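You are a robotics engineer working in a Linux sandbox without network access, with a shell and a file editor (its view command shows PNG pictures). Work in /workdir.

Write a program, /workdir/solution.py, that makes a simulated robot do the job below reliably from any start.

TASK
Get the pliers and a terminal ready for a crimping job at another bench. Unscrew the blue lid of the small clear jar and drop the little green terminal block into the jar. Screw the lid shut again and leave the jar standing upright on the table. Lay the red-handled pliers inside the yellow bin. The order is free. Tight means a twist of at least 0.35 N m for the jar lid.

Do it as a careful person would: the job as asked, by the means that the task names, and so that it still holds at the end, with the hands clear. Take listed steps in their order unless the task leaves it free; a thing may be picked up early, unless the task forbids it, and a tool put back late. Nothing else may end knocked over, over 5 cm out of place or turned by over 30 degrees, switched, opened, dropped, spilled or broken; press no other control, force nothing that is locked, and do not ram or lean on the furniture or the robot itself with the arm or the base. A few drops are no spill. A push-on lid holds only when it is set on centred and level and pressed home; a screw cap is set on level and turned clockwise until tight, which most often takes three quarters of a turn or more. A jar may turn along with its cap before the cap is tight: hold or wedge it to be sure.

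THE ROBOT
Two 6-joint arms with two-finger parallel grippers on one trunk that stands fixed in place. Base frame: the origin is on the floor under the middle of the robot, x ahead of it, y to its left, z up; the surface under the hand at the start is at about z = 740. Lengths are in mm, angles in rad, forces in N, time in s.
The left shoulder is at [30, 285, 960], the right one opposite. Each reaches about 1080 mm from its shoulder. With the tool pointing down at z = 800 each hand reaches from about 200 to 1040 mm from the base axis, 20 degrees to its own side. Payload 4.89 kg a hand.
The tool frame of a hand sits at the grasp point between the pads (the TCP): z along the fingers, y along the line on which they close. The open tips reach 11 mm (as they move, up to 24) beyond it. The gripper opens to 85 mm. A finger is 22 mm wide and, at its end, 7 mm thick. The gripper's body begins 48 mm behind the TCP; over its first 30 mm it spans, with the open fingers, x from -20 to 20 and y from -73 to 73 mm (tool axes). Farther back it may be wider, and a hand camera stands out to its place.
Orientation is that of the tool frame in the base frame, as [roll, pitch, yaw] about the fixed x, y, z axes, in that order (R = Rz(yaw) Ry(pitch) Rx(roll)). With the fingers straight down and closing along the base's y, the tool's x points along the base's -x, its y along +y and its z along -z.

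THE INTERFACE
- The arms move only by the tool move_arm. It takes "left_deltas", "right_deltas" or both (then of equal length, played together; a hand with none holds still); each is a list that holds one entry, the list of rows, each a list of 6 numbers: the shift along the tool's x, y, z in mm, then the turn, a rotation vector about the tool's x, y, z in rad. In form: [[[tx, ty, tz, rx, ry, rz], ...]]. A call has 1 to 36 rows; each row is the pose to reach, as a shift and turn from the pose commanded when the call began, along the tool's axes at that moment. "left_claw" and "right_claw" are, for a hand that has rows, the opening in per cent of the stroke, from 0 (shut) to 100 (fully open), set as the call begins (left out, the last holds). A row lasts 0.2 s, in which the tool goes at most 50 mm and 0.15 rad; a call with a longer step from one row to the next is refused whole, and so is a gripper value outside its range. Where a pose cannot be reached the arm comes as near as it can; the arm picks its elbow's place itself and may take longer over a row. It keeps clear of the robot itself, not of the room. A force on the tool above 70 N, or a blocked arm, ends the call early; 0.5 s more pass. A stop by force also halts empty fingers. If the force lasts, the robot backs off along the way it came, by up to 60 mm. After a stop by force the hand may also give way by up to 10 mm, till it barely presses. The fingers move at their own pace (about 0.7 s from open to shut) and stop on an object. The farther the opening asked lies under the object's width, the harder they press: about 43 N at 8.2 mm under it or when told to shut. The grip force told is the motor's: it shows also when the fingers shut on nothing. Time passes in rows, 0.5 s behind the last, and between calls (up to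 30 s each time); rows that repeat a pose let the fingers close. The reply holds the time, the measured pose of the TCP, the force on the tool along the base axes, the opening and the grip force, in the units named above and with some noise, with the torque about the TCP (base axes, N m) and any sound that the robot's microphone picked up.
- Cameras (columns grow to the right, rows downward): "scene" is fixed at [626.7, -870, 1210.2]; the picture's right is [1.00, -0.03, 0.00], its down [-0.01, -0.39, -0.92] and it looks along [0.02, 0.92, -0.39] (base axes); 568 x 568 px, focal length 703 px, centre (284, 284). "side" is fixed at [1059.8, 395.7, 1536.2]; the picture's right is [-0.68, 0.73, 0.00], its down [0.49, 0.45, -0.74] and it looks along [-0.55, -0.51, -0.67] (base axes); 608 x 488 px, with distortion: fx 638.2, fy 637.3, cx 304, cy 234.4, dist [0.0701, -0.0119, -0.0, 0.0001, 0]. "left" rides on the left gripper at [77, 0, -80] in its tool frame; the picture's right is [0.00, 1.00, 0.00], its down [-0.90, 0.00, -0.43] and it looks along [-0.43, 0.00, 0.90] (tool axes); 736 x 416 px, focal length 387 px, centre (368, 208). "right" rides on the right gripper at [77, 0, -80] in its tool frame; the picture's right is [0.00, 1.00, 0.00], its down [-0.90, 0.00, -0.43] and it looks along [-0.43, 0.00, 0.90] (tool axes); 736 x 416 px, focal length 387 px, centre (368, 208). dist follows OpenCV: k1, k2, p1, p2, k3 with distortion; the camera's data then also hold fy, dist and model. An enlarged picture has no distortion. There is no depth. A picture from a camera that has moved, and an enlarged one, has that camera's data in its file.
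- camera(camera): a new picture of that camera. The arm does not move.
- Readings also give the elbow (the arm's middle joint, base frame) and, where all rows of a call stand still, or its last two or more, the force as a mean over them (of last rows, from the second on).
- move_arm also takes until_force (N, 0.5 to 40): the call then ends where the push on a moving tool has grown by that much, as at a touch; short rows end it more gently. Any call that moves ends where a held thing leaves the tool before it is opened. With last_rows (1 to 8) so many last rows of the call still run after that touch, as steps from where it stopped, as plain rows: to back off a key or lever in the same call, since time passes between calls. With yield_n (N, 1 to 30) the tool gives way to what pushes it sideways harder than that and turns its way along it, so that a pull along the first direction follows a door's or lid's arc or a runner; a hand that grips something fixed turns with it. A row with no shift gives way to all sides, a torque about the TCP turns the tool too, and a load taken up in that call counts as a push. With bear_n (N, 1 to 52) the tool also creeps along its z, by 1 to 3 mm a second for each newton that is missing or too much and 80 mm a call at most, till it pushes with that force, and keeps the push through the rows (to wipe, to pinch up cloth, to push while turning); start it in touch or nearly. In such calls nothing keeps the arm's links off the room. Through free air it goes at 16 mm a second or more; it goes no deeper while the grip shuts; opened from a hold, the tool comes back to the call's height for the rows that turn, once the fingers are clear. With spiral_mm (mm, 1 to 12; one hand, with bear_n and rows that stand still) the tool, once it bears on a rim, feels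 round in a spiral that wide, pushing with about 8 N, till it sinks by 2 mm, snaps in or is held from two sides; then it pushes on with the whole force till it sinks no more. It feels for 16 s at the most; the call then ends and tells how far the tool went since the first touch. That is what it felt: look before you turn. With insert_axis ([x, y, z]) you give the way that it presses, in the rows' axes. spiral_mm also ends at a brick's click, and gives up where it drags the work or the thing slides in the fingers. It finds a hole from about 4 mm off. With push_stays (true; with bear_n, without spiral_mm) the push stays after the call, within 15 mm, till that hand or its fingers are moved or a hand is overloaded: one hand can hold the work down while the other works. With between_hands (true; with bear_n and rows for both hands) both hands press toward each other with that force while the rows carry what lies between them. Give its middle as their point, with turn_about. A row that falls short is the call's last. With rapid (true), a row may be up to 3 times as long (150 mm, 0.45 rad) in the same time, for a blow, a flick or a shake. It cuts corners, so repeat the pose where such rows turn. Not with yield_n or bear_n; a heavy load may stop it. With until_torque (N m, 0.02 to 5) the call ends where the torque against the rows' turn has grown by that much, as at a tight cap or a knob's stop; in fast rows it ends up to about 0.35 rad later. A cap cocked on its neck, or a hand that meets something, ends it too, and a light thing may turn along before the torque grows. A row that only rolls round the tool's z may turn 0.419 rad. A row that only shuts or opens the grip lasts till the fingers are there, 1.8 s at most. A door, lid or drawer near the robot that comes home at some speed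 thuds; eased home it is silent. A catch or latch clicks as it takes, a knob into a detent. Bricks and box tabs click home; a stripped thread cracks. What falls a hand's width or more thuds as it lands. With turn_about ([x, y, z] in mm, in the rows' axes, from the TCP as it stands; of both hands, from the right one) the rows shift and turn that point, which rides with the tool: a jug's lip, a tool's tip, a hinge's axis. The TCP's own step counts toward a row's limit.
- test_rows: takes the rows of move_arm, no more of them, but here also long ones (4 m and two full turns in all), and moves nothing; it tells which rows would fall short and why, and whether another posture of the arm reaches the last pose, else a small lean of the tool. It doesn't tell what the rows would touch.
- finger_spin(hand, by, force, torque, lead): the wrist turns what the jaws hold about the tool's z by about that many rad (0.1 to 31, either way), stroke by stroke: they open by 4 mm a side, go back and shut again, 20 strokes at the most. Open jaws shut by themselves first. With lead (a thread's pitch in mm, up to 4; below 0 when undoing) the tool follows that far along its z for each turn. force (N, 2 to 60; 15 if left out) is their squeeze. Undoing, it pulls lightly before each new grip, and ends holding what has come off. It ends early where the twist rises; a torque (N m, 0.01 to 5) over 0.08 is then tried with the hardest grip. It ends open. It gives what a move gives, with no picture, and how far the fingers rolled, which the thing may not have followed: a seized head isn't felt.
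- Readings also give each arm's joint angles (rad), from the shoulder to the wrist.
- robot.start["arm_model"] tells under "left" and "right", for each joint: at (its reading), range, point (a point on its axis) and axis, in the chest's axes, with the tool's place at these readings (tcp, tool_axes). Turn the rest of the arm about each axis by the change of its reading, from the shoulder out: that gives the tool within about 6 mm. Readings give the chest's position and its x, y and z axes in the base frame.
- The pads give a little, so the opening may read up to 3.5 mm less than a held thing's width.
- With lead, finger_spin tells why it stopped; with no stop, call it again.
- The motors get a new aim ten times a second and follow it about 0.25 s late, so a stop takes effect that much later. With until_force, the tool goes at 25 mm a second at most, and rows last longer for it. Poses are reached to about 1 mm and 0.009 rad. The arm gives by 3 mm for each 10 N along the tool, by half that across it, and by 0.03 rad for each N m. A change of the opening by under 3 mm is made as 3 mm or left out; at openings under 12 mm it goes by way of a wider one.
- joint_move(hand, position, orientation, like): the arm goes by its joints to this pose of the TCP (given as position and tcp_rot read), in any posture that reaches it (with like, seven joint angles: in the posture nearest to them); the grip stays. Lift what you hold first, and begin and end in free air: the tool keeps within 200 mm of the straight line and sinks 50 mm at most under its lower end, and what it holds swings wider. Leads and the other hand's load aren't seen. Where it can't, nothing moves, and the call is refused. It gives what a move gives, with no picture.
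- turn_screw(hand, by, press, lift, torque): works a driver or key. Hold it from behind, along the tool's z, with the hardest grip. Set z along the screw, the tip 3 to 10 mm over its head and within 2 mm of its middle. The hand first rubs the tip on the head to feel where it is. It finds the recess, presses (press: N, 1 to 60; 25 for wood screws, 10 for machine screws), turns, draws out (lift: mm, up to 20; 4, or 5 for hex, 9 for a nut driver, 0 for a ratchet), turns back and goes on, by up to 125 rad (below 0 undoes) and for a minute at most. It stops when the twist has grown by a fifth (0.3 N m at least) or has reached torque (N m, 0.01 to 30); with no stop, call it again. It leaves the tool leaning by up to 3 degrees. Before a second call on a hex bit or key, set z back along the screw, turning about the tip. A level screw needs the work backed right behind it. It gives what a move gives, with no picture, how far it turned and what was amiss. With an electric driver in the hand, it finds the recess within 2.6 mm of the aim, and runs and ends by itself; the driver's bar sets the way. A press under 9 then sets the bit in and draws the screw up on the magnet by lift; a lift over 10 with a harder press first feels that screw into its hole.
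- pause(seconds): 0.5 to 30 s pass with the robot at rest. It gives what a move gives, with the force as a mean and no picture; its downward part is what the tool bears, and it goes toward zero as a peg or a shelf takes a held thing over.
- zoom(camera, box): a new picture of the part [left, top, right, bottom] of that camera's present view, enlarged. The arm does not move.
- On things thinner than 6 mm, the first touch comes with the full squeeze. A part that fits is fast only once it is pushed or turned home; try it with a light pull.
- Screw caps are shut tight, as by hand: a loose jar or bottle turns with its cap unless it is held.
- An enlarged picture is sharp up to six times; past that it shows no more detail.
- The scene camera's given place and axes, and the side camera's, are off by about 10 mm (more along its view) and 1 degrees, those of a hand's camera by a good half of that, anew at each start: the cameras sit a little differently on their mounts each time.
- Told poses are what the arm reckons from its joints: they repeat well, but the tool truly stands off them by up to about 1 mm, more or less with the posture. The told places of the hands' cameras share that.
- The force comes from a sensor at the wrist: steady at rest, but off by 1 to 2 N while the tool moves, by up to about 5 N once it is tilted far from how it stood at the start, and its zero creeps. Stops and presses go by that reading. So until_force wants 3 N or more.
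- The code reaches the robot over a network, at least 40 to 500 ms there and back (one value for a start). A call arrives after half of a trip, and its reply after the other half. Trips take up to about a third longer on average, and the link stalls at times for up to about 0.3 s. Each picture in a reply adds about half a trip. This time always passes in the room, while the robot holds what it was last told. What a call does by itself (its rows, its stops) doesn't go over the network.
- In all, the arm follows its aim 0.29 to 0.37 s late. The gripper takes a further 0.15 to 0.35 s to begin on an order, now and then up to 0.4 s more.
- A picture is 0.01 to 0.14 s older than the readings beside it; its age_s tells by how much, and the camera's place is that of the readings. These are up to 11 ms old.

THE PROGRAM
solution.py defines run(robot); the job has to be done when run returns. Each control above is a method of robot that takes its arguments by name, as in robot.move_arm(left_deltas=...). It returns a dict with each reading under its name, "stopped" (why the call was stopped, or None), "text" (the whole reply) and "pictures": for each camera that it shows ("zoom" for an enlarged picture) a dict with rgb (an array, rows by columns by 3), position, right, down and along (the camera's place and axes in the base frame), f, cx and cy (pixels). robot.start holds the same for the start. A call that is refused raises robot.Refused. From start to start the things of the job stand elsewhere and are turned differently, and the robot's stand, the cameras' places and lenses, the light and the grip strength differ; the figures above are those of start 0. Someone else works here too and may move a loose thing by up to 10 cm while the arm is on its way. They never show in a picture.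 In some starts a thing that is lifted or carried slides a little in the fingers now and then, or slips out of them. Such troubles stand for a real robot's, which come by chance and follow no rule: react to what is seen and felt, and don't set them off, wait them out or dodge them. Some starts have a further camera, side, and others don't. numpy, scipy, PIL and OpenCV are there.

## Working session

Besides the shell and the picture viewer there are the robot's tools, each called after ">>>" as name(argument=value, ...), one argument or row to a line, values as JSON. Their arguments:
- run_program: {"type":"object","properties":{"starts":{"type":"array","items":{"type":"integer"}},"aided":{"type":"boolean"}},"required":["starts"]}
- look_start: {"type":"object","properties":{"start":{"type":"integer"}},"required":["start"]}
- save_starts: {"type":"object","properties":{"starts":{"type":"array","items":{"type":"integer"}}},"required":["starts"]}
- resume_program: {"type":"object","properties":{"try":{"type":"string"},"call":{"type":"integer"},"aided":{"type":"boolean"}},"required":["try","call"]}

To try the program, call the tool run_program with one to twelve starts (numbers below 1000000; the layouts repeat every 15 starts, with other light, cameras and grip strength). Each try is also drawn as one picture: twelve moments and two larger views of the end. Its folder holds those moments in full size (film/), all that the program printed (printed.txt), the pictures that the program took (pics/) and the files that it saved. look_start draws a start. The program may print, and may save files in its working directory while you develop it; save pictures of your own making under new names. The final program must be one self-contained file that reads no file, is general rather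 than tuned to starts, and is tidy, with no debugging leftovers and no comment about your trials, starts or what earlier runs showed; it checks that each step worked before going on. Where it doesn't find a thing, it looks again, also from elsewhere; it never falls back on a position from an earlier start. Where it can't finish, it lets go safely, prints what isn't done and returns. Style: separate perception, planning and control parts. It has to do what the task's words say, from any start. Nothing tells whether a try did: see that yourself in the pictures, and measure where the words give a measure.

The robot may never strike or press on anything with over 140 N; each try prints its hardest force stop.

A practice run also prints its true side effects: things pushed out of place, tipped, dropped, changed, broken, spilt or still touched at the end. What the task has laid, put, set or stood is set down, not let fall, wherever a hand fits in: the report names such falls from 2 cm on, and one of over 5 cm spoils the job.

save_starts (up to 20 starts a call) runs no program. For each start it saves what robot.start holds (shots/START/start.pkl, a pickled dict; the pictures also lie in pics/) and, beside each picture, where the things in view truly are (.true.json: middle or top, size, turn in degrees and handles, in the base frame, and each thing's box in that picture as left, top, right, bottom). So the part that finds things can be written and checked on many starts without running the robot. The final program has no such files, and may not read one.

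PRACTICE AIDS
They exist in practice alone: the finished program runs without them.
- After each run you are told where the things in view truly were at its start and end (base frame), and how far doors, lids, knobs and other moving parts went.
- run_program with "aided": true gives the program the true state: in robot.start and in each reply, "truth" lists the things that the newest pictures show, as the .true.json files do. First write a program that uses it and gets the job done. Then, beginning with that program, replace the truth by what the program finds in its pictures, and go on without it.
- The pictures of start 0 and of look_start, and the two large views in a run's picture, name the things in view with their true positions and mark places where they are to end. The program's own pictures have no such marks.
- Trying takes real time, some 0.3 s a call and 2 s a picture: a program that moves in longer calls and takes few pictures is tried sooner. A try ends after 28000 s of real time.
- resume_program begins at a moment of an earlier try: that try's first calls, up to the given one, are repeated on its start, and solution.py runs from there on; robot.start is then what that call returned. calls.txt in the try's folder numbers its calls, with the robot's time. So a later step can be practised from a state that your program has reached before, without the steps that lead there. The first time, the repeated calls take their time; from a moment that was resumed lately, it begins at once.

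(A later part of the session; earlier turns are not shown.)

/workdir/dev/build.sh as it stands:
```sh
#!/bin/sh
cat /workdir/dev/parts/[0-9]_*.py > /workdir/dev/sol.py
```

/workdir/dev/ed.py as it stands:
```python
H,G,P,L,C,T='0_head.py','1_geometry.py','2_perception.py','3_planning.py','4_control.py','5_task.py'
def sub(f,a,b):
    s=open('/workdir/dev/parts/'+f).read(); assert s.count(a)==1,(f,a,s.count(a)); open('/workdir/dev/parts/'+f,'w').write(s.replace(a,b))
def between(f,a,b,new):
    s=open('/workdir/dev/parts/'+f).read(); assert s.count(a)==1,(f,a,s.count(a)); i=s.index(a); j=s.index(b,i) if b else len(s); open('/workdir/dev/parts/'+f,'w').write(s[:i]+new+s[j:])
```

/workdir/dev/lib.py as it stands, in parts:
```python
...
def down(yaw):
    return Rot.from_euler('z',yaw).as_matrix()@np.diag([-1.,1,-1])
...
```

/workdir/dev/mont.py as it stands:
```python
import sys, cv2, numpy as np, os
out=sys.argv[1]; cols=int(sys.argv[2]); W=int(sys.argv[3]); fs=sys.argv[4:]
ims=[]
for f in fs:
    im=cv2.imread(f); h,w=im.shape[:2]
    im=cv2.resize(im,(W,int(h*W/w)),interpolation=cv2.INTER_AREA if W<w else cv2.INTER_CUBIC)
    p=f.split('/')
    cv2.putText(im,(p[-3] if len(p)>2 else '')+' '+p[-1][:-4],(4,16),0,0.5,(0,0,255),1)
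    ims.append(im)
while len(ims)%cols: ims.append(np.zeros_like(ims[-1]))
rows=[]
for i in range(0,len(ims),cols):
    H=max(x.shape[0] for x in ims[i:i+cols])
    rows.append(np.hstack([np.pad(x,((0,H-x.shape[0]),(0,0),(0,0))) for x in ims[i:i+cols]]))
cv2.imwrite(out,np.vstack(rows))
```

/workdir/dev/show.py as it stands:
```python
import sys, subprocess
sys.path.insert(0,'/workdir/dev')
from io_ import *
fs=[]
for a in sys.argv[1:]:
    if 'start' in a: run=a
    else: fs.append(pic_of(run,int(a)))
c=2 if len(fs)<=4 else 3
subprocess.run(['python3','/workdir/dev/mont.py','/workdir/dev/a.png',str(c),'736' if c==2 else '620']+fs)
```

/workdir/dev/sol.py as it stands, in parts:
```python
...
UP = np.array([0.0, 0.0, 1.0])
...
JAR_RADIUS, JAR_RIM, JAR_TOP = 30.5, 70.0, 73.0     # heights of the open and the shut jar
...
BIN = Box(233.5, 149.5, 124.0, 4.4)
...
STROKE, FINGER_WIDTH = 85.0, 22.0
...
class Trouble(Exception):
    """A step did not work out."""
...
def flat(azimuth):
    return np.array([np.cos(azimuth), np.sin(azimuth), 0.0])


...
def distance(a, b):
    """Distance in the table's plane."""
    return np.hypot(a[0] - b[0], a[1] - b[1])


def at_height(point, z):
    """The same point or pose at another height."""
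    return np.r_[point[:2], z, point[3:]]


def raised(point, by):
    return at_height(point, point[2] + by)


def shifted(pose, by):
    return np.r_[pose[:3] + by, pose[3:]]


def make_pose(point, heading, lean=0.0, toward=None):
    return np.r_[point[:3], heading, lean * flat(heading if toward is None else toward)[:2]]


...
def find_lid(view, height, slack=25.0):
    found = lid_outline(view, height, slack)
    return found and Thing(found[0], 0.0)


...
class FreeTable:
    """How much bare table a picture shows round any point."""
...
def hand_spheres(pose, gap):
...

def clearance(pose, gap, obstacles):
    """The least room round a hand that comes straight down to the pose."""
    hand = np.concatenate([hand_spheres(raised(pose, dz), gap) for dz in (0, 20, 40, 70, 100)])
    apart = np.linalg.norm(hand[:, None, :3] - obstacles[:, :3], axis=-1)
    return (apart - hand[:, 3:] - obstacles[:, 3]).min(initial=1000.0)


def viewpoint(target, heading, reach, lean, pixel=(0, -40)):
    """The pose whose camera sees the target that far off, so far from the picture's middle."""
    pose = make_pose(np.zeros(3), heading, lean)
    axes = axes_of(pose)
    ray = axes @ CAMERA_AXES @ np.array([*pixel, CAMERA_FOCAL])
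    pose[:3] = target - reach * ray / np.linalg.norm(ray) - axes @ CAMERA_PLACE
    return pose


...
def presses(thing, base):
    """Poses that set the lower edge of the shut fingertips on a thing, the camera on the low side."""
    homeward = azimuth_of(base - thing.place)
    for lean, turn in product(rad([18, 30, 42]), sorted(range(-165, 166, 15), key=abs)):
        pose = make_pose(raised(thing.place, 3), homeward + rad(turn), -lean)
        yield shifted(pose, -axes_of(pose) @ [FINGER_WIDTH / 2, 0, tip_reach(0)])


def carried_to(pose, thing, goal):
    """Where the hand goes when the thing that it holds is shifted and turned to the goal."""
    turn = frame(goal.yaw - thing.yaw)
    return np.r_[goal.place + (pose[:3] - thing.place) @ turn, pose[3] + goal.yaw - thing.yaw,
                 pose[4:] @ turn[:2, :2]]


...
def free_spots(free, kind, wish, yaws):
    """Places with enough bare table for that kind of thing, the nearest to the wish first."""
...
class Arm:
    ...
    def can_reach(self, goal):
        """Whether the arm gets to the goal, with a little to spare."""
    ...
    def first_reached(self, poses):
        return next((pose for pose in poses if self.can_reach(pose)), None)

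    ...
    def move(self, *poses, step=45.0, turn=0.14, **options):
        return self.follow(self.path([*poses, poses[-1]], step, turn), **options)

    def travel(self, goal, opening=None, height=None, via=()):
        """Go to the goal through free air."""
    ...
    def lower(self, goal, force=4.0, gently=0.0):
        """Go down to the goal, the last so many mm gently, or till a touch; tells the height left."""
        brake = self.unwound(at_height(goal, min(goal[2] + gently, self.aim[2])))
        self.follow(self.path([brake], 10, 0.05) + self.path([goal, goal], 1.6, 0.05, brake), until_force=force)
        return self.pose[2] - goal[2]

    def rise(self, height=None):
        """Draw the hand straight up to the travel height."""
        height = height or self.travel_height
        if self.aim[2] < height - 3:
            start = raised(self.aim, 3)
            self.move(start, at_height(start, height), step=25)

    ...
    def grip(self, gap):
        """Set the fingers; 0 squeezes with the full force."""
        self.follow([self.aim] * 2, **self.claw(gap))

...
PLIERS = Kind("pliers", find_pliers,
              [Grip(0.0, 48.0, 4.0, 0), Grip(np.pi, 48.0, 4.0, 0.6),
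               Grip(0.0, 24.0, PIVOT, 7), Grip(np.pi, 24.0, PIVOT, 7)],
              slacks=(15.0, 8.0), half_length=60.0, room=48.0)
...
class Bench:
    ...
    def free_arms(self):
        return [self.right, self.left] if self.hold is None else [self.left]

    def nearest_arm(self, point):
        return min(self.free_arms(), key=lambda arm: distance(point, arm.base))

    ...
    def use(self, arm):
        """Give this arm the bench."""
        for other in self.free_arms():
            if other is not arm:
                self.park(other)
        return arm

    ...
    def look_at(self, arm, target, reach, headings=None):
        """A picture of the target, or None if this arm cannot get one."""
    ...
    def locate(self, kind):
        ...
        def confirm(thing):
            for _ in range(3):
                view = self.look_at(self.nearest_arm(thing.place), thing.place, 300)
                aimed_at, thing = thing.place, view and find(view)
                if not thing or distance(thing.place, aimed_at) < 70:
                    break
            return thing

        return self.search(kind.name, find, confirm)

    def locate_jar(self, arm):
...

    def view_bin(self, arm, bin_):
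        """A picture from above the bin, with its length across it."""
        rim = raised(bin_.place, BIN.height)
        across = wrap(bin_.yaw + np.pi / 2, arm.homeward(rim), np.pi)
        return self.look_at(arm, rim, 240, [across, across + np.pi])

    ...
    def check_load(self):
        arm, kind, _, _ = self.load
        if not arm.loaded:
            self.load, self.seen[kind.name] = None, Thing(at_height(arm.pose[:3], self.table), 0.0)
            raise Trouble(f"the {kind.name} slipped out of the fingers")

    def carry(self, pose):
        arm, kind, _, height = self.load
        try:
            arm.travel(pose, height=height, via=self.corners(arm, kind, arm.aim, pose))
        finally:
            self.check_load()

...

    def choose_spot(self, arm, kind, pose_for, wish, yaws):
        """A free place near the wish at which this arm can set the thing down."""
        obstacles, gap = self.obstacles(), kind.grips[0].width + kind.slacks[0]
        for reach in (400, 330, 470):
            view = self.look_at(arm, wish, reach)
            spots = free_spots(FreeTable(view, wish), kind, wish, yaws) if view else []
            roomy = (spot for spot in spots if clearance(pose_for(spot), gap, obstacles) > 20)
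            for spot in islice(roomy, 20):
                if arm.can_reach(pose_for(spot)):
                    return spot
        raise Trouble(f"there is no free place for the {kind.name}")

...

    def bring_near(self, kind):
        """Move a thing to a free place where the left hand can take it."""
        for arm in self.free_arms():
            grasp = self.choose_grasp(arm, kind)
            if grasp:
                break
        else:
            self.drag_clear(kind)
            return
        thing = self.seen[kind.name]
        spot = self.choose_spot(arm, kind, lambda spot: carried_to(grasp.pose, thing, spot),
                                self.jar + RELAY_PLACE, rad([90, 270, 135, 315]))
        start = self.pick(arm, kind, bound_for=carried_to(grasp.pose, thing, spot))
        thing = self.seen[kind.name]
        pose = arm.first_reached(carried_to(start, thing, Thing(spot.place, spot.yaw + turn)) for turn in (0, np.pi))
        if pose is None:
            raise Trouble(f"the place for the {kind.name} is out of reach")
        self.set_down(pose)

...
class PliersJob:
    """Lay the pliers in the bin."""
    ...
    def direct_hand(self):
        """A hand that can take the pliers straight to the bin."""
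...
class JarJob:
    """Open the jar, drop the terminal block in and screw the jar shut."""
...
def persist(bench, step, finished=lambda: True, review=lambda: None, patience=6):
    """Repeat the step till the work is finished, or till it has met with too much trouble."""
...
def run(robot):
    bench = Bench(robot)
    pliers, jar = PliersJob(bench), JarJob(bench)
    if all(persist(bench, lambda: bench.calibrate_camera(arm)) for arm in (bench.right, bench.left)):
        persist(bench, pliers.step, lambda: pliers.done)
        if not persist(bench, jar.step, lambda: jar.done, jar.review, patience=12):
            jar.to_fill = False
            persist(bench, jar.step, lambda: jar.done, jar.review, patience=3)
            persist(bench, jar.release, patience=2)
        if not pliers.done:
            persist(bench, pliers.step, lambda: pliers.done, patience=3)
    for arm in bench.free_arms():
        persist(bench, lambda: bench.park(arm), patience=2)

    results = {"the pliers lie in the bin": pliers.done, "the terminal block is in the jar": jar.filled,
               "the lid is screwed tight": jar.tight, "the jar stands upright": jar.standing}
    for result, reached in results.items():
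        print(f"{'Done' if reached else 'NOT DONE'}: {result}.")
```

```bash
cd /workdir; cat > dev/after.sh <<'E'
#!/bin/sh
# usage: after.sh run pattern nlines width
awk -v p="$2" '$0 ~ p {f=1} f' /workdir/runs/$1/log.txt | grep -v -E "test_rows|look (left|right)|>look |park>travel|find_bin|view_bin" | sed -E "s/(left|right) joints allow[^]]*]//; s/travel>move/tm/; s/[{}']//g; s/(\.[0-9][0-9])[0-9]+/\1/g; s/np.float64//g; s/Thing\(place=//; s/, /,/g; s/ +/ /g; s/until_//; s/ T=\[[^]]*\]//" | head -${3:-40} | cut -c1-${4:-150}
E
chmod +x dev/after.sh; for s in 1000 1004 1007 1008; do echo == $s; dev/after.sh 020_start$s FAULT 60 | grep -E "drag|\*|>>>|pick>grip" | head -14; done; echo == 1005; dev/after.sh 020_start1005 FAULT 200 | grep -E "drag|\*|>>>|pick|find_pl" | head -60
```

```text
== 1000
 >>> FAULT drop at 31 from the wall
 * pliers [462.0,169.0,748.0] 158.0 179
 >>> Trouble: the pliers slipped out of the fingers.
162 bring_near>pick>grip right right_claw: 0.0 t=294.6 [457.3,179.1,765.5] h=157.7 l=23.8 F=[-0.1,-0.7,2.0] gap=48.4 
 * pliers [462.0,169.0,912.0] 158.0 179
 * pliers [512.0,-58.0,912.0] 90.0 179
 * pliers [514.0,-58.0,748.0] 90.0 179
182 step>pick>grip left left_claw: 0.0 t=351.2 [522.5,-53.7,761.8] h=90.7 l=0.2 F=[-0.7,0.9,0.8] gap=49.1 
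 * pliers [515.0,-58.0,748.0] 90.0 179
 * pliers [515.0,-58.0,915.0] 90.0 179
 * pliers [529.0,360.0,915.0] 99.0 179
 * pliers [530.0,360.0,915.0] 99.0 179
 * pliers [530.0,360.0,752.0] 99.0 179
 * pliers [531.0,360.0,752.0] 99.0 179
== 1004
 >>> FAULT drop at 47 from the wall
 * pliers [459.0,313.0,748.0] -162.0 179
 >>> Trouble: the pliers slipped out of the fingers.
183 step>pick>grip left left_claw: 0.0 t=329.9 [452.0,318.7,762.6] h=-162.1 l=0.1 F=[0.3,0.7,-0.3] gap=49.3 
 * pliers [458.0,314.0,915.0] -162.0 179
 * pliers [483.0,516.0,914.0] -148.0 179
 * pliers [483.0,515.0,752.0] -148.0 179
 >>> Done: the pliers lie in the bin.
 >>> NOT DONE: the terminal block is in the jar.
 >>> Done: the lid is screwed tight.
 >>> Done: the jar stands upright.
== 1007
 >>> FAULT drop at 44 from the wall
 * pliers [507.0,73.0,748.0] 128.0 1
 * parts bin [579.0,204.0,802.0] -178.0 0
 >>> Trouble: the pliers slipped out of the fingers.
112 bring_near>pick>grip left left_claw: 0.0 t=195.2 [467.9,106.8,768.6] h=128.9 l=36.1 F=[0.5,4.2,2.4] gap=24.0 
 * pliers [507.0,72.0,748.0] 130.0 1
 * pliers [507.0,72.0,909.0] 129.0 3
 * parts bin [580.0,206.0,802.0] -177.0 0
 * pliers [524.0,-104.0,909.0] 135.0 3
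 * pliers [524.0,-104.0,749.0] 136.0 2
 * pliers [524.0,-104.0,748.0] 136.0 1
 * pliers [598.0,-113.0,748.0] 117.0 1
 * pliers [608.0,-116.0,748.0] 113.0 1
136 step>pick>grip left left_claw: 0.0 t=263.4 [589.7,-117.2,762.5] h=100.8 l=0.2 F=[-0.5,0.7,0.3] gap=50.0 
== 1008
 >>> FAULT drop at 68 from the wall
 * parts jar [615.0,30.0,775.0] -97.0 0
 * pliers [516.0,47.0,748.0] 41.0 179
 * jar lid [615.0,30.0,807.0] -97.0 0
 >>> Trouble: the pliers slipped out of the fingers.
123 step>pick>grip right right_claw: 0.0 t=188.0 [530.9,43.2,763.2] h=-133.1 l=0.1 F=[-0.4,0.3,2.2] gap=49.2 
 * pliers [521.0,44.0,748.0] 48.0 179
 * pliers [520.0,44.0,915.0] 47.0 178
 * pliers [512.0,260.0,915.0] -148.0 175
 * pliers [513.0,259.0,754.0] -148.0 175
 * pliers [513.0,259.0,752.0] -148.0 179
 >>> Done: the pliers lie in the bin.
 >>> NOT DONE: the terminal block is in the jar.
 >>> Done: the lid is screwed tight.
== 1005
 >>> FAULT drop at 43 from the wall
 * pliers [559.0,70.0,748.0] -4.0 179
 * parts bin [607.0,186.0,802.0] 95.0 0
 >>> Trouble: the pliers slipped out of the fingers.
 = find_pliers ([559.95, 58.52,740.02]),yaw=(0.00),spread=(5.62))
 = find_pliers ([559.53, 59.11,740.02]),yaw=(0.00),spread=(6.94))
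105 bring_near>drag_clear>travel right right_claw: 0.0 t=153.1 [561.3,61.2,931.3] h=-121.5 l=18.1 F=[0.1,0.1,0.9] gap=0.0 
106 bring_near>drag_clear>lower right force: 5 t=161.8 [561.4,62.0,776.6] h=-121.5 l=18.0 F=[-0.2,-0.2,1.6] gap=0.0 stopped in row 27 (right hand): th
107 step>bring_near>drag_clear right force: 15 t=169.9 [635.7,-101.0,780.8] h=-121.4 l=18.4 F=[-2.8,7.1,9.8] gap=0.0 
 * parts jar [691.0,-140.0,775.0] -126.0 0
 * pliers [632.0,-70.0,748.0] -18.0 179
 * jar lid [691.0,-140.0,807.0] -126.0 0
108 bring_near>drag_clear>rise right t=172.4 [635.9,-103.5,930.8] h=-121.0 l=18.1 F=[-0.4,0.2,0.4] gap=0.0 
 * pliers [632.0,-71.0,748.0] -18.0 179
109 bring_near>drag_clear>grip right right_claw: 100.0 t=174.4 [636.0,-103.5,930.7] h=-121.0 l=18.1 F=[-0.4,0.4,0.1] gap=85.1 
 = find_pliers ([630.38,-87.25,740.02]),yaw=(-0.12),spread=(18.79))
 >>> Trouble: the left hand cannot get at the pliers.
 = find_pliers ([630.31,-87.4 ,740.02]),yaw=(-0.13),spread=(18.78))
128 pick>hover>travel right right_claw: 67.98 t=209.3 [676.3,-93.8,891.3] h=172.5 l=0.1 F=[-0.1,-0.1,0.5] gap=58.5 
129 pick>hover>lower right force: 6 t=212.8 [676.2,-92.9,832.2] h=172.5 l=0.2 F=[0.5,-0.1,1.9] gap=58.5 stopped in row 8 (right hand): the force on th
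 * parts jar [692.0,-141.0,775.0] -126.0 0
 * jar lid [692.0,-141.0,807.0] -126.0 0
 * jar lid [691.0,-141.0,807.0] -126.0 0
 = find_pliers ([631.71,-87.66,740.02]),yaw=(-0.13),spread=(18.77))
 * parts jar [691.0,-141.0,775.0] -126.0 0
132 bring_near>pick>hover right right_claw: 67.96 t=217.2 [677.0,-94.7,821.7] h=172.3 l=0.1 F=[-1.8,-0.7,5.7] gap=61.4 
 * parts jar [694.0,-131.0,780.0] -127.0 13
 * pliers [632.0,-71.0,748.0] -14.0 179
 * jar lid [695.0,-124.0,812.0] -128.0 13
133 bring_near>pick>lower right force: 4.0 t=218.9 [677.1,-95.0,807.8] h=172.2 l=0.1 F=[-1.3,-0.9,4.9] gap=60.7 stopped in row 3 (right hand): the for
 * parts jar [698.0,-122.0,781.0] -128.0 17
 * pliers [631.0,-71.0,748.0] -8.0 179
 * jar lid [697.0,-113.0,812.0] -128.0 17
 >>> Trouble: the fingers met something on their way down to the pliers.
 * parts jar [698.0,-138.0,775.0] -124.0 0
 * jar lid [698.0,-138.0,807.0] -124.0 0
 = find_pliers ([631.3 ,-86.59,740.02]),yaw=(0.00),spread=(15.33))
151 pick>hover>travel right right_claw: 92.16 t=253.6 [629.4,-86.2,890.7] h=0.3 l=24.1 F=[-1.4,-0.5,1.0] gap=78.4 
152 pick>hover>lower right force: 6 t=257.5 [629.4,-87.0,820.6] h=0.3 l=24.1 F=[-1.1,0.4,1.0] gap=78.4 
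 = find_pliers ([632.54,-86.73,740.02]),yaw=(-0.00),spread=(14.72))
155 bring_near>pick>hover right right_claw: 91.44 t=261.1 [630.2,-86.2,819.6] h=-0.2 l=24.1 F=[-1.5,0.0,0.8] gap=78.4 
156 bring_near>pick>lower right force: 4.0 t=265.5 [630.2,-86.2,756.7] h=-0.2 l=24.1 F=[-1.3,0.7,2.1] gap=78.4 stopped in row 14 (right hand): the for
157 step>bring_near>pick right t=266.5 [630.4,-86.3,765.0] h=-0.2 l=24.1 F=[-1.5,0.3,0.3] gap=78.4 
158 bring_near>pick>grip right right_claw: 0.0 t=269.4 [630.0,-86.2,765.4] h=-0.3 l=24.1 F=[-1.4,0.1,0.8] gap=49.6 
 * pliers [634.0,-78.0,748.0] 2.0 179
159 bring_near>pick>rise right t=271.2 [630.5,-87.0,852.0] h=-0.3 l=24.1 F=[-1.5,0.5,-1.1] gap=49.6 
 * pliers [634.0,-79.0,834.0] 2.0 179
 * pliers [498.0,-112.0,835.0] -88.0 179
 * pliers [498.0,-112.0,748.0] -88.0 179
 = find_pliers ([ 491.24,-114.9 , 740.02]),yaw=(-1.53),spread=(0.10))
171 pick>hover>travel left left_claw: 74.24 t=298.9 [485.3,-118.7,887.3] h=-88.6 l=0.1 F=[0.2,0.4,0.3] gap=63.3 
172 pick>hover>travel left left_claw: 74.24 t=300.2 [491.3,-119.2,889.8] h=-87.7 l=0.1 F=[-0.4,-0.2,-0.2] gap=63.3 
173 pick>hover>lower left force: 6 t=304.1 [491.6,-118.5,818.0] h=-87.7 l=0.1 F=[0.3,0.2,0.1] gap=63.3 
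 = find_pliers ([ 489.85,-112.95, 740.02]),yaw=(-1.53),spread=(0.03))
176 step>pick>hover left left_claw: 74.16 t=307.7 [490.0,-117.2,817.2] h=-87.7 l=0.1 F=[0.5,0.1,0.0] gap=63.3 
177 step>pick>lower left force: 4.0 t=312.0 [490.1,-116.5,758.0] h=-87.7 l=0.1 F=[0.6,-0.1,1.0] gap=63.3 stopped in row 15 (left hand): the force on t
178 step>pick left t=313.1 [490.1,-116.6,762.1] h=-87.7 l=0.1 F=[-0.2,0.0,0.0] gap=63.3 
179 step>pick>grip left left_claw: 0.0 t=315.1 [490.1,-116.5,762.2] h=-87.6 l=0.2 F=[-0.1,-0.1,-0.2] gap=49.2 
180 step>pick>rise left t=317.6 [490.1,-116.6,929.7] h=-87.6 l=0.1 F=[-0.2,-0.1,-2.1] gap=49.2 
 * pliers [498.0,-112.0,915.0] -88.0 179
```

```bash
cd /workdir; for s in 1001 1003 1006 1009 1011 1010; do echo == $s; awk '/FAULT/{f=1} f' runs/020_start$s/log.txt | grep -E "\* pliers|find_pliers|view_bin>look_at>look" | head -5 | cut -c1-130; done; A=""; for s in 1001 1003 1006 1009 1011 1002; do n=$(awk '/FAULT/{f=1} f' runs/020_start$s/log.txt | grep "view_bin>look_at>look" | head -1 | cut -d' ' -f1); A="$A 020_start$s $n"; done; python3 dev/show.py $A
```

```text
== 1001
        * pliers [563.0, 208.0, 867.0] 146.0 77
92 view_bin>look_at>look camera left {'camera': 'left'} 
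      = find_pliers None
      = find_pliers None
      = find_pliers None
== 1003
        * pliers [556.0, 227.0, 793.0] 23.0 146
90 view_bin>look_at>look camera left {'camera': 'left'} 
      = find_pliers Thing(place=([553.29, 220.08, 739.13]), yaw=np.float64(0.39833523223380185), spread=np.float64(7.9327707507791
97 view_bin>look_at>look camera left {'camera': 'left'} 
      = find_pliers Thing(place=([560.77, 218.77, 739.13]), yaw=np.float64(0.43176825161490306), spread=np.float64(9.4769048757607
== 1006
        * pliers [648.0, 151.0, 789.0] -73.0 151
129 view_bin>look_at>look camera left {'camera': 'left'} 
      = find_pliers Thing(place=([640.74, 136.27, 739.95]), yaw=np.float64(-1.2574676676366892), spread=np.float64(5.3084881999606
136 view_bin>look_at>look camera left {'camera': 'left'} 
      = find_pliers Thing(place=([638.51, 145.04, 739.95]), yaw=np.float64(-1.247764770877323), spread=np.float64(5.64090843511552
== 1009
        * pliers [579.0, 198.0, 752.0] -144.0 179
114 view_bin>look_at>look camera left {'camera': 'left'} 
      = find_pliers Thing(place=([572.23, 203.7 , 739.53]), yaw=np.float64(-2.5062580347079315), spread=np.float64(2.0183115061544
121 view_bin>look_at>look camera left {'camera': 'left'} 
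      = find_pliers Thing(place=([572.56, 203.43, 739.53]), yaw=np.float64(-2.506616597531517), spread=np.float64(2.01659382339082
== 1011
        * pliers [606.0, 109.0, 820.0] -143.0 63
90 view_bin>look_at>look camera left {'camera': 'left'} 
      = find_pliers None
      = find_pliers None
      = find_pliers None
== 1010
        * pliers [253.0, 144.0, 39.0] -97.0 39
        * pliers [225.0, 151.0, 8.0] -87.0 1
91 view_bin>look_at>look camera left {'camera': 'left'} 
      = find_pliers None
      = find_pliers None
```

View /workdir/dev/a.png

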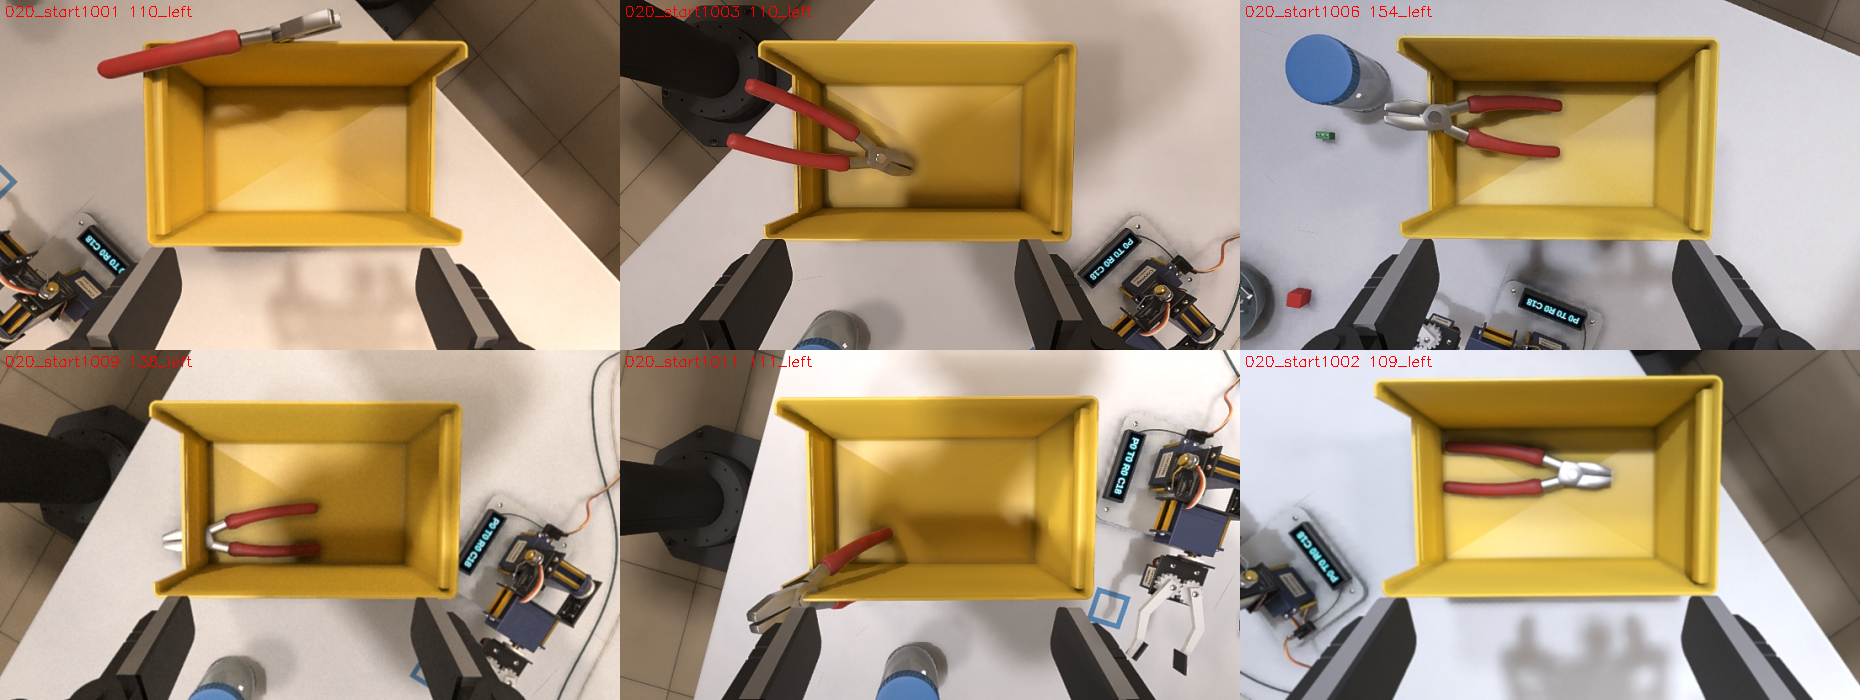

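```bash
cd /workdir; for s in 1000 1004; do echo == $s; awk '/FAULT/{exit} 1' runs/020_start$s/log.txt > /tmp/l.txt; grep -B12 -A1 ">>> Trouble" /tmp/l.txt | grep -v -E "test_rows|>look |park>travel|find_bin|view_bin" | sed -E "s/[{}']//g; s/(\.[0-9][0-9])[0-9]+/\1/g; s/np.float64//g; s/Thing\(place=//; s/, /,/g; s/ +/ /g; s/until_//; s/ T=\[[^]]*\]//" | cut -c1-150; done
```

```text
== 1000
77 pick>hover>lower right force: 6 t=119.0 [828.0,-174.6,816.9] h=-76.7 l=0.1 F=[-0.1,-0.1,0.2] gap=63.2 
 = find_pliers ([ 826.73,-168.86, 739.51]),yaw=(-1.34),spread=(0.23))
80 bring_near>pick>hover right right_claw: 74.39 t=123.8 [827.6,-172.1,817.2] h=-76.7 l=0.1 F=[0.2,-0.1,0.1] gap=63.2 
81 bring_near>pick>lower right force: 4.0 t=128.4 [827.8,-172.0,757.8] h=-76.7 l=0.1 F=[0.0,-0.3,1.2] gap=63.2 stopped in row 15 (right hand): the for
 * pliers [801.0,-215.0,748.0] -33.0 1
82 step>bring_near>pick right t=129.7 [827.9,-172.4,762.1] h=-76.7 l=0.1 F=[0.3,-0.2,0.0] gap=63.2 
83 bring_near>pick>grip right right_claw: 0.0 t=132.3 [827.8,-172.3,764.3] h=-76.5 l=0.1 F=[-0.3,-0.7,4.1] gap=14.8 
 * pliers [794.0,-211.0,748.0] -42.0 1
84 bring_near>pick>grip right right_claw: 74.39 t=134.8 [827.7,-172.4,764.2] h=-76.6 l=0.1 F=[0.2,-0.4,0.3] gap=63.2 
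 * pliers [794.0,-211.0,748.0] -43.0 1
 >>> Trouble: the grip missed the pliers.
85 clear_hands>rise right t=137.6 [827.7,-172.2,930.8] h=-76.6 l=0.1 F=[0.1,-0.1,-0.2] gap=63.2 
== 1004
80 choose_spot>look_at>travel right right_claw: 100.0 t=124.0 [512.4,-21.7,1036.2] h=-138.6 l=22.0 F=[0.2,-2.0,0.8] gap=85.1 
84 pick>hover>travel right right_claw: 74.23 t=128.2 [647.8,-337.4,891.7] h=-170.3 l=0.1 F=[0.5,0.3,0.6] gap=63.4 
85 pick>hover>lower right force: 6 t=132.4 [648.8,-337.0,817.4] h=-170.3 l=0.1 F=[0.1,0.0,0.4] gap=63.4 
 = find_pliers ([ 653.83,-335.57, 739.83]),yaw=(-2.97),spread=(0.25))
88 bring_near>pick>hover right right_claw: 66.17 t=137.3 [648.9,-336.3,817.7] h=-170.3 l=0.1 F=[-0.1,-0.1,0.2] gap=56.3 
89 bring_near>pick>lower right force: 4.0 t=140.9 [649.6,-336.5,765.9] h=-170.3 l=0.0 F=[0.4,0.0,1.6] gap=56.3 stopped in row 9 (right hand): the forc
 >>> Trouble: the fingers met something on their way down to the pliers.
90 clear_hands>rise right t=143.6 [649.1,-336.9,930.7] h=-170.3 l=0.1 F=[0.1,0.3,0.1] gap=56.3 
--
103 choose_spot>look_at>travel right right_claw: 100.0 t=167.7 [512.0,-22.3,1037.1] h=-138.6 l=22.1 F=[0.2,-2.2,0.9] gap=85.1 
107 pick>hover>travel right right_claw: 74.11 t=172.1 [648.3,-337.1,891.2] h=-170.1 l=0.1 F=[0.5,0.1,0.3] gap=63.4 
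108 pick>hover>lower right force: 6 t=176.4 [647.3,-336.7,817.2] h=-170.1 l=0.1 F=[0.6,0.3,0.6] gap=63.4 
 = find_pliers ([ 653.53,-335.28, 739.83]),yaw=(-2.97),spread=(0.32))
111 bring_near>pick>hover right right_claw: 74.49 t=180.7 [649.7,-335.7,817.1] h=-170.1 l=0.1 F=[0.6,-0.1,0.2] gap=63.4 
112 bring_near>pick>lower right force: 4.0 t=184.1 [649.5,-335.6,764.4] h=-170.1 l=0.1 F=[0.3,-0.2,1.1] gap=63.4 stopped in row 10 (right hand): the f
 >>> Trouble: the fingers met something on their way down to the pliers.
113 clear_hands>rise right t=186.8 [648.7,-336.0,930.9] h=-170.1 l=0.1 F=[0.2,0.6,0.0] gap=63.4 
```

```bash
cd /workdir/dev; python3 - <<'E'
from ed import *
between(T,'''    def choose_spot(self''','''    def bring_near(self''','''    def choose_spot(self, arm, kind, pose_for, wish, yaws, suits=lambda spot: True):
        """A free place near the wish at which this arm can set the thing down."""
        obstacles, gap = self.obstacles(), kind.grips[0].width + kind.slacks[0]
        for reach in (400, 330, 470):
            view = self.look_at(arm, wish, reach)
            spots = free_spots(FreeTable(view, wish), kind, wish, yaws) if view else []
            roomy = (spot for spot in spots if suits(spot) and clearance(pose_for(spot), gap, obstacles) > 20)
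            for spot in islice(roomy, 20):
                if arm.can_reach(pose_for(spot)):
                    return spot
        raise Trouble(f"there is no free place for the {kind.name}")

    def drag_clear(self, kind):
        """Set a fingertip on a thing that has no room round it for a grasp, and draw it away."""
        thing, obstacles = self.seen[kind.name], self.obstacles()
        for arm in self.free_arms():
            roomy = (pose for pose in presses(thing, arm.base) if clearance(pose, 0, obstacles) > 5)
            pose = self.use(arm).first_reached(roomy)
            if pose is not None:
                break
        else:
            raise Trouble(f"neither hand can get at the {kind.name}")

        def pose_for(spot):
            return carried_to(pose, thing, spot)

        spot = self.choose_spot(arm, kind._replace(room=kind.room / 2), pose_for, thing.place, [thing.yaw],
                                lambda spot: can_drag(kind, thing, spot, pose, obstacles))
        arm.travel(at_height(pose, arm.travel_height), 0)
        arm.lower(pose, force=5, gently=22)
        arm.move(at_height(pose_for(spot), arm.aim[2]), step=6, until_force=12)
        arm.rise()
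        arm.grip(STROKE)
        self.seen[kind.name] = spot

''')
sub(L,'''def carried_to(''','''def can_drag(kind, thing, goal, pose, obstacles):
    """Whether the thing and the hand on it get to the goal without coming nearer to anything."""
    line = thing.place + np.linspace(-1.5, 1.5, 9)[:, None] * kind.half_length * flat(thing.yaw) + 15 * UP
    shifts = np.linspace(0, 1, 7)[:, None] * (goal.place - thing.place)
    rooms = [room_between(np.c_[line + shift, np.zeros(len(line))], obstacles) for shift in shifts]
    return (40 < distance(goal.place, thing.place) < 150 and min(rooms) >= min(rooms[0] - 3, 25)
            and all(clearance(shifted(pose, shift), 0, obstacles) > 3 for shift in shifts))


def carried_to(''')
between(L,'''def clearance(''','''def viewpoint(''','''def room_between(some, others):
    apart = np.linalg.norm(some[:, None, :3] - others[:, :3], axis=-1)
    return (apart - some[:, 3:] - others[:, 3]).min(initial=1000.0)


def clearance(pose, gap, obstacles):
    """The least room round a hand that comes straight down to the pose."""
    return room_between(np.concatenate([hand_spheres(raised(pose, dz), gap) for dz in (0, 20, 40, 70, 100)]), obstacles)


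''')
sub(T,'''    def view_bin(self''','''    def glance_at_jar(self):
        """See whether the shut jar has been shifted."""
        view = self.look_at(self.nearest_arm(self.jar), raised(self.jar, JAR_TOP), 250)
        self.seen["jar"] = view and find_lid(view, self.table + JAR_TOP) or self.seen["jar"]

    def view_bin(self''')
sub(T,'''        persist(bench, pliers.step, lambda: pliers.done)
''','''        persist(bench, pliers.step, lambda: pliers.done, bench.glance_at_jar)
''')
sub(T,'''persist(bench, pliers.step, lambda: pliers.done, patience=3)''','''persist(bench, pliers.step, lambda: pliers.done, bench.glance_at_jar, patience=3)''')
E
./build.sh; awk 'length>120' sol.py; sed -n '/^class PliersJob/,/def direct_hand/p' sol.py
```

```text
class PliersJob:
    """Lay the pliers in the bin."""

    def __init__(self, bench):
        self.bench, self.done = bench, False

    def step(self):
        bench = self.bench
        bench.locate_bin()
        if in_bin(bench.locate(PLIERS), bench.seen["bin"]):
            self.done = True
            return
        arm = self.direct_hand()
        if arm is None:
            bench.bring_near(PLIERS)
            bench.locate(PLIERS)
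            arm = bench.left
        if arm is not bench.left:
            bench.seen["bin"] = bench.measure_bin(arm, bench.seen["bin"]) or bench.seen["bin"]
        height = bench.pick(arm, PLIERS, plain=True)[2] - bench.table
        bench.set_down(self.line_up(arm, height))
        view = bench.view_bin(arm, bench.seen["bin"])
        bin_, pliers = view and find_bin(view, bench.table), view and find_pliers(view, bench.table + BIN_FLOOR)
        self.done = bool(bin_ and pliers) and in_bin(pliers, bin_)
        if not self.done:
            raise Trouble("the pliers are not seen in the bin")

    def direct_hand(self):
```

```bash
cd /workdir/dev; python3 - <<'E'
from ed import *
between(T,'''        arm = self.direct_hand()
''','''        if arm is not bench.left:''','''        for _ in range(3):
            arm = self.direct_hand()
            if arm:
                break
            bench.bring_near(PLIERS)
            bench.locate(PLIERS)
        else:
            raise Trouble("no hand can take the pliers to the bin")
''')
sub(L,'''    return room_between(np.concatenate([hand_spheres(raised(pose, dz), gap) for dz in (0, 20, 40, 70, 100)]), obstacles)
''','''    return min(room_between(hand_spheres(raised(pose, dz), gap), obstacles) for dz in (0, 20, 40, 70, 100))
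''')
E
./build.sh; awk 'length>120' sol.py; cp fault.py fault_rim.py
cat > fault.py <<'E'
import numpy as np
def install(sol,robot,pr):
    rng=np.random.default_rng(int(robot.start['pictures']['right']['rgb'][:20].sum()))
    D=rng.uniform(33,55); state={}
    def jar(self): self.to_fill=False
    sol.JarJob.step=jar
    p=sol.persist
    def persist(bench,step,*a,**k):
        k['patience']=min(k.get('patience',6),5) if k.get('patience')!=3 else 0
        return p(bench,step,*a,**k)
    sol.persist=persist
    lu=sol.PliersJob.line_up
    def line_up(self,arm,height):
        b=self.bench
        if not state:
            state[1]=1
            bin_=b.seen['bin']; opts=[]
            for k,half in enumerate([sol.BIN.length/2,sol.BIN.width/2]*2):
                n=bin_.yaw+k*np.pi/2
                for s in np.linspace(-40,40,5):
                    c=bin_.place+(half+D)*sol.flat(n)+s*sol.flat(n+np.pi/2)
                    line=c+np.linspace(-100,100,11)[:,None]*sol.flat(n+np.pi/2)
                    if min(sol.distance(q,b.jar) for q in line)>60 and b.jar[0]-170<c[0]<b.jar[0]+70: opts.append((c[1]+rng.uniform(0,60),c,n))
            _,c,n=min(opts,key=lambda o:o[0])
            pose=arm.first_reached(sol.make_pose(sol.at_height(c,b.table+160),n+t) for t in (np.pi/2,-np.pi/2))
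            b.carry(sol.at_height(pose,arm.travel_height)); arm.move(pose)
            pr(f'FAULT drop at {D:.0f} from the wall')
            arm.grip(70); arm.squeezing=arm.slipped=True
            b.check_load()
        return lu(self,arm,height)
    sol.PliersJob.line_up=line_up
E
```

```text
(no output)
```

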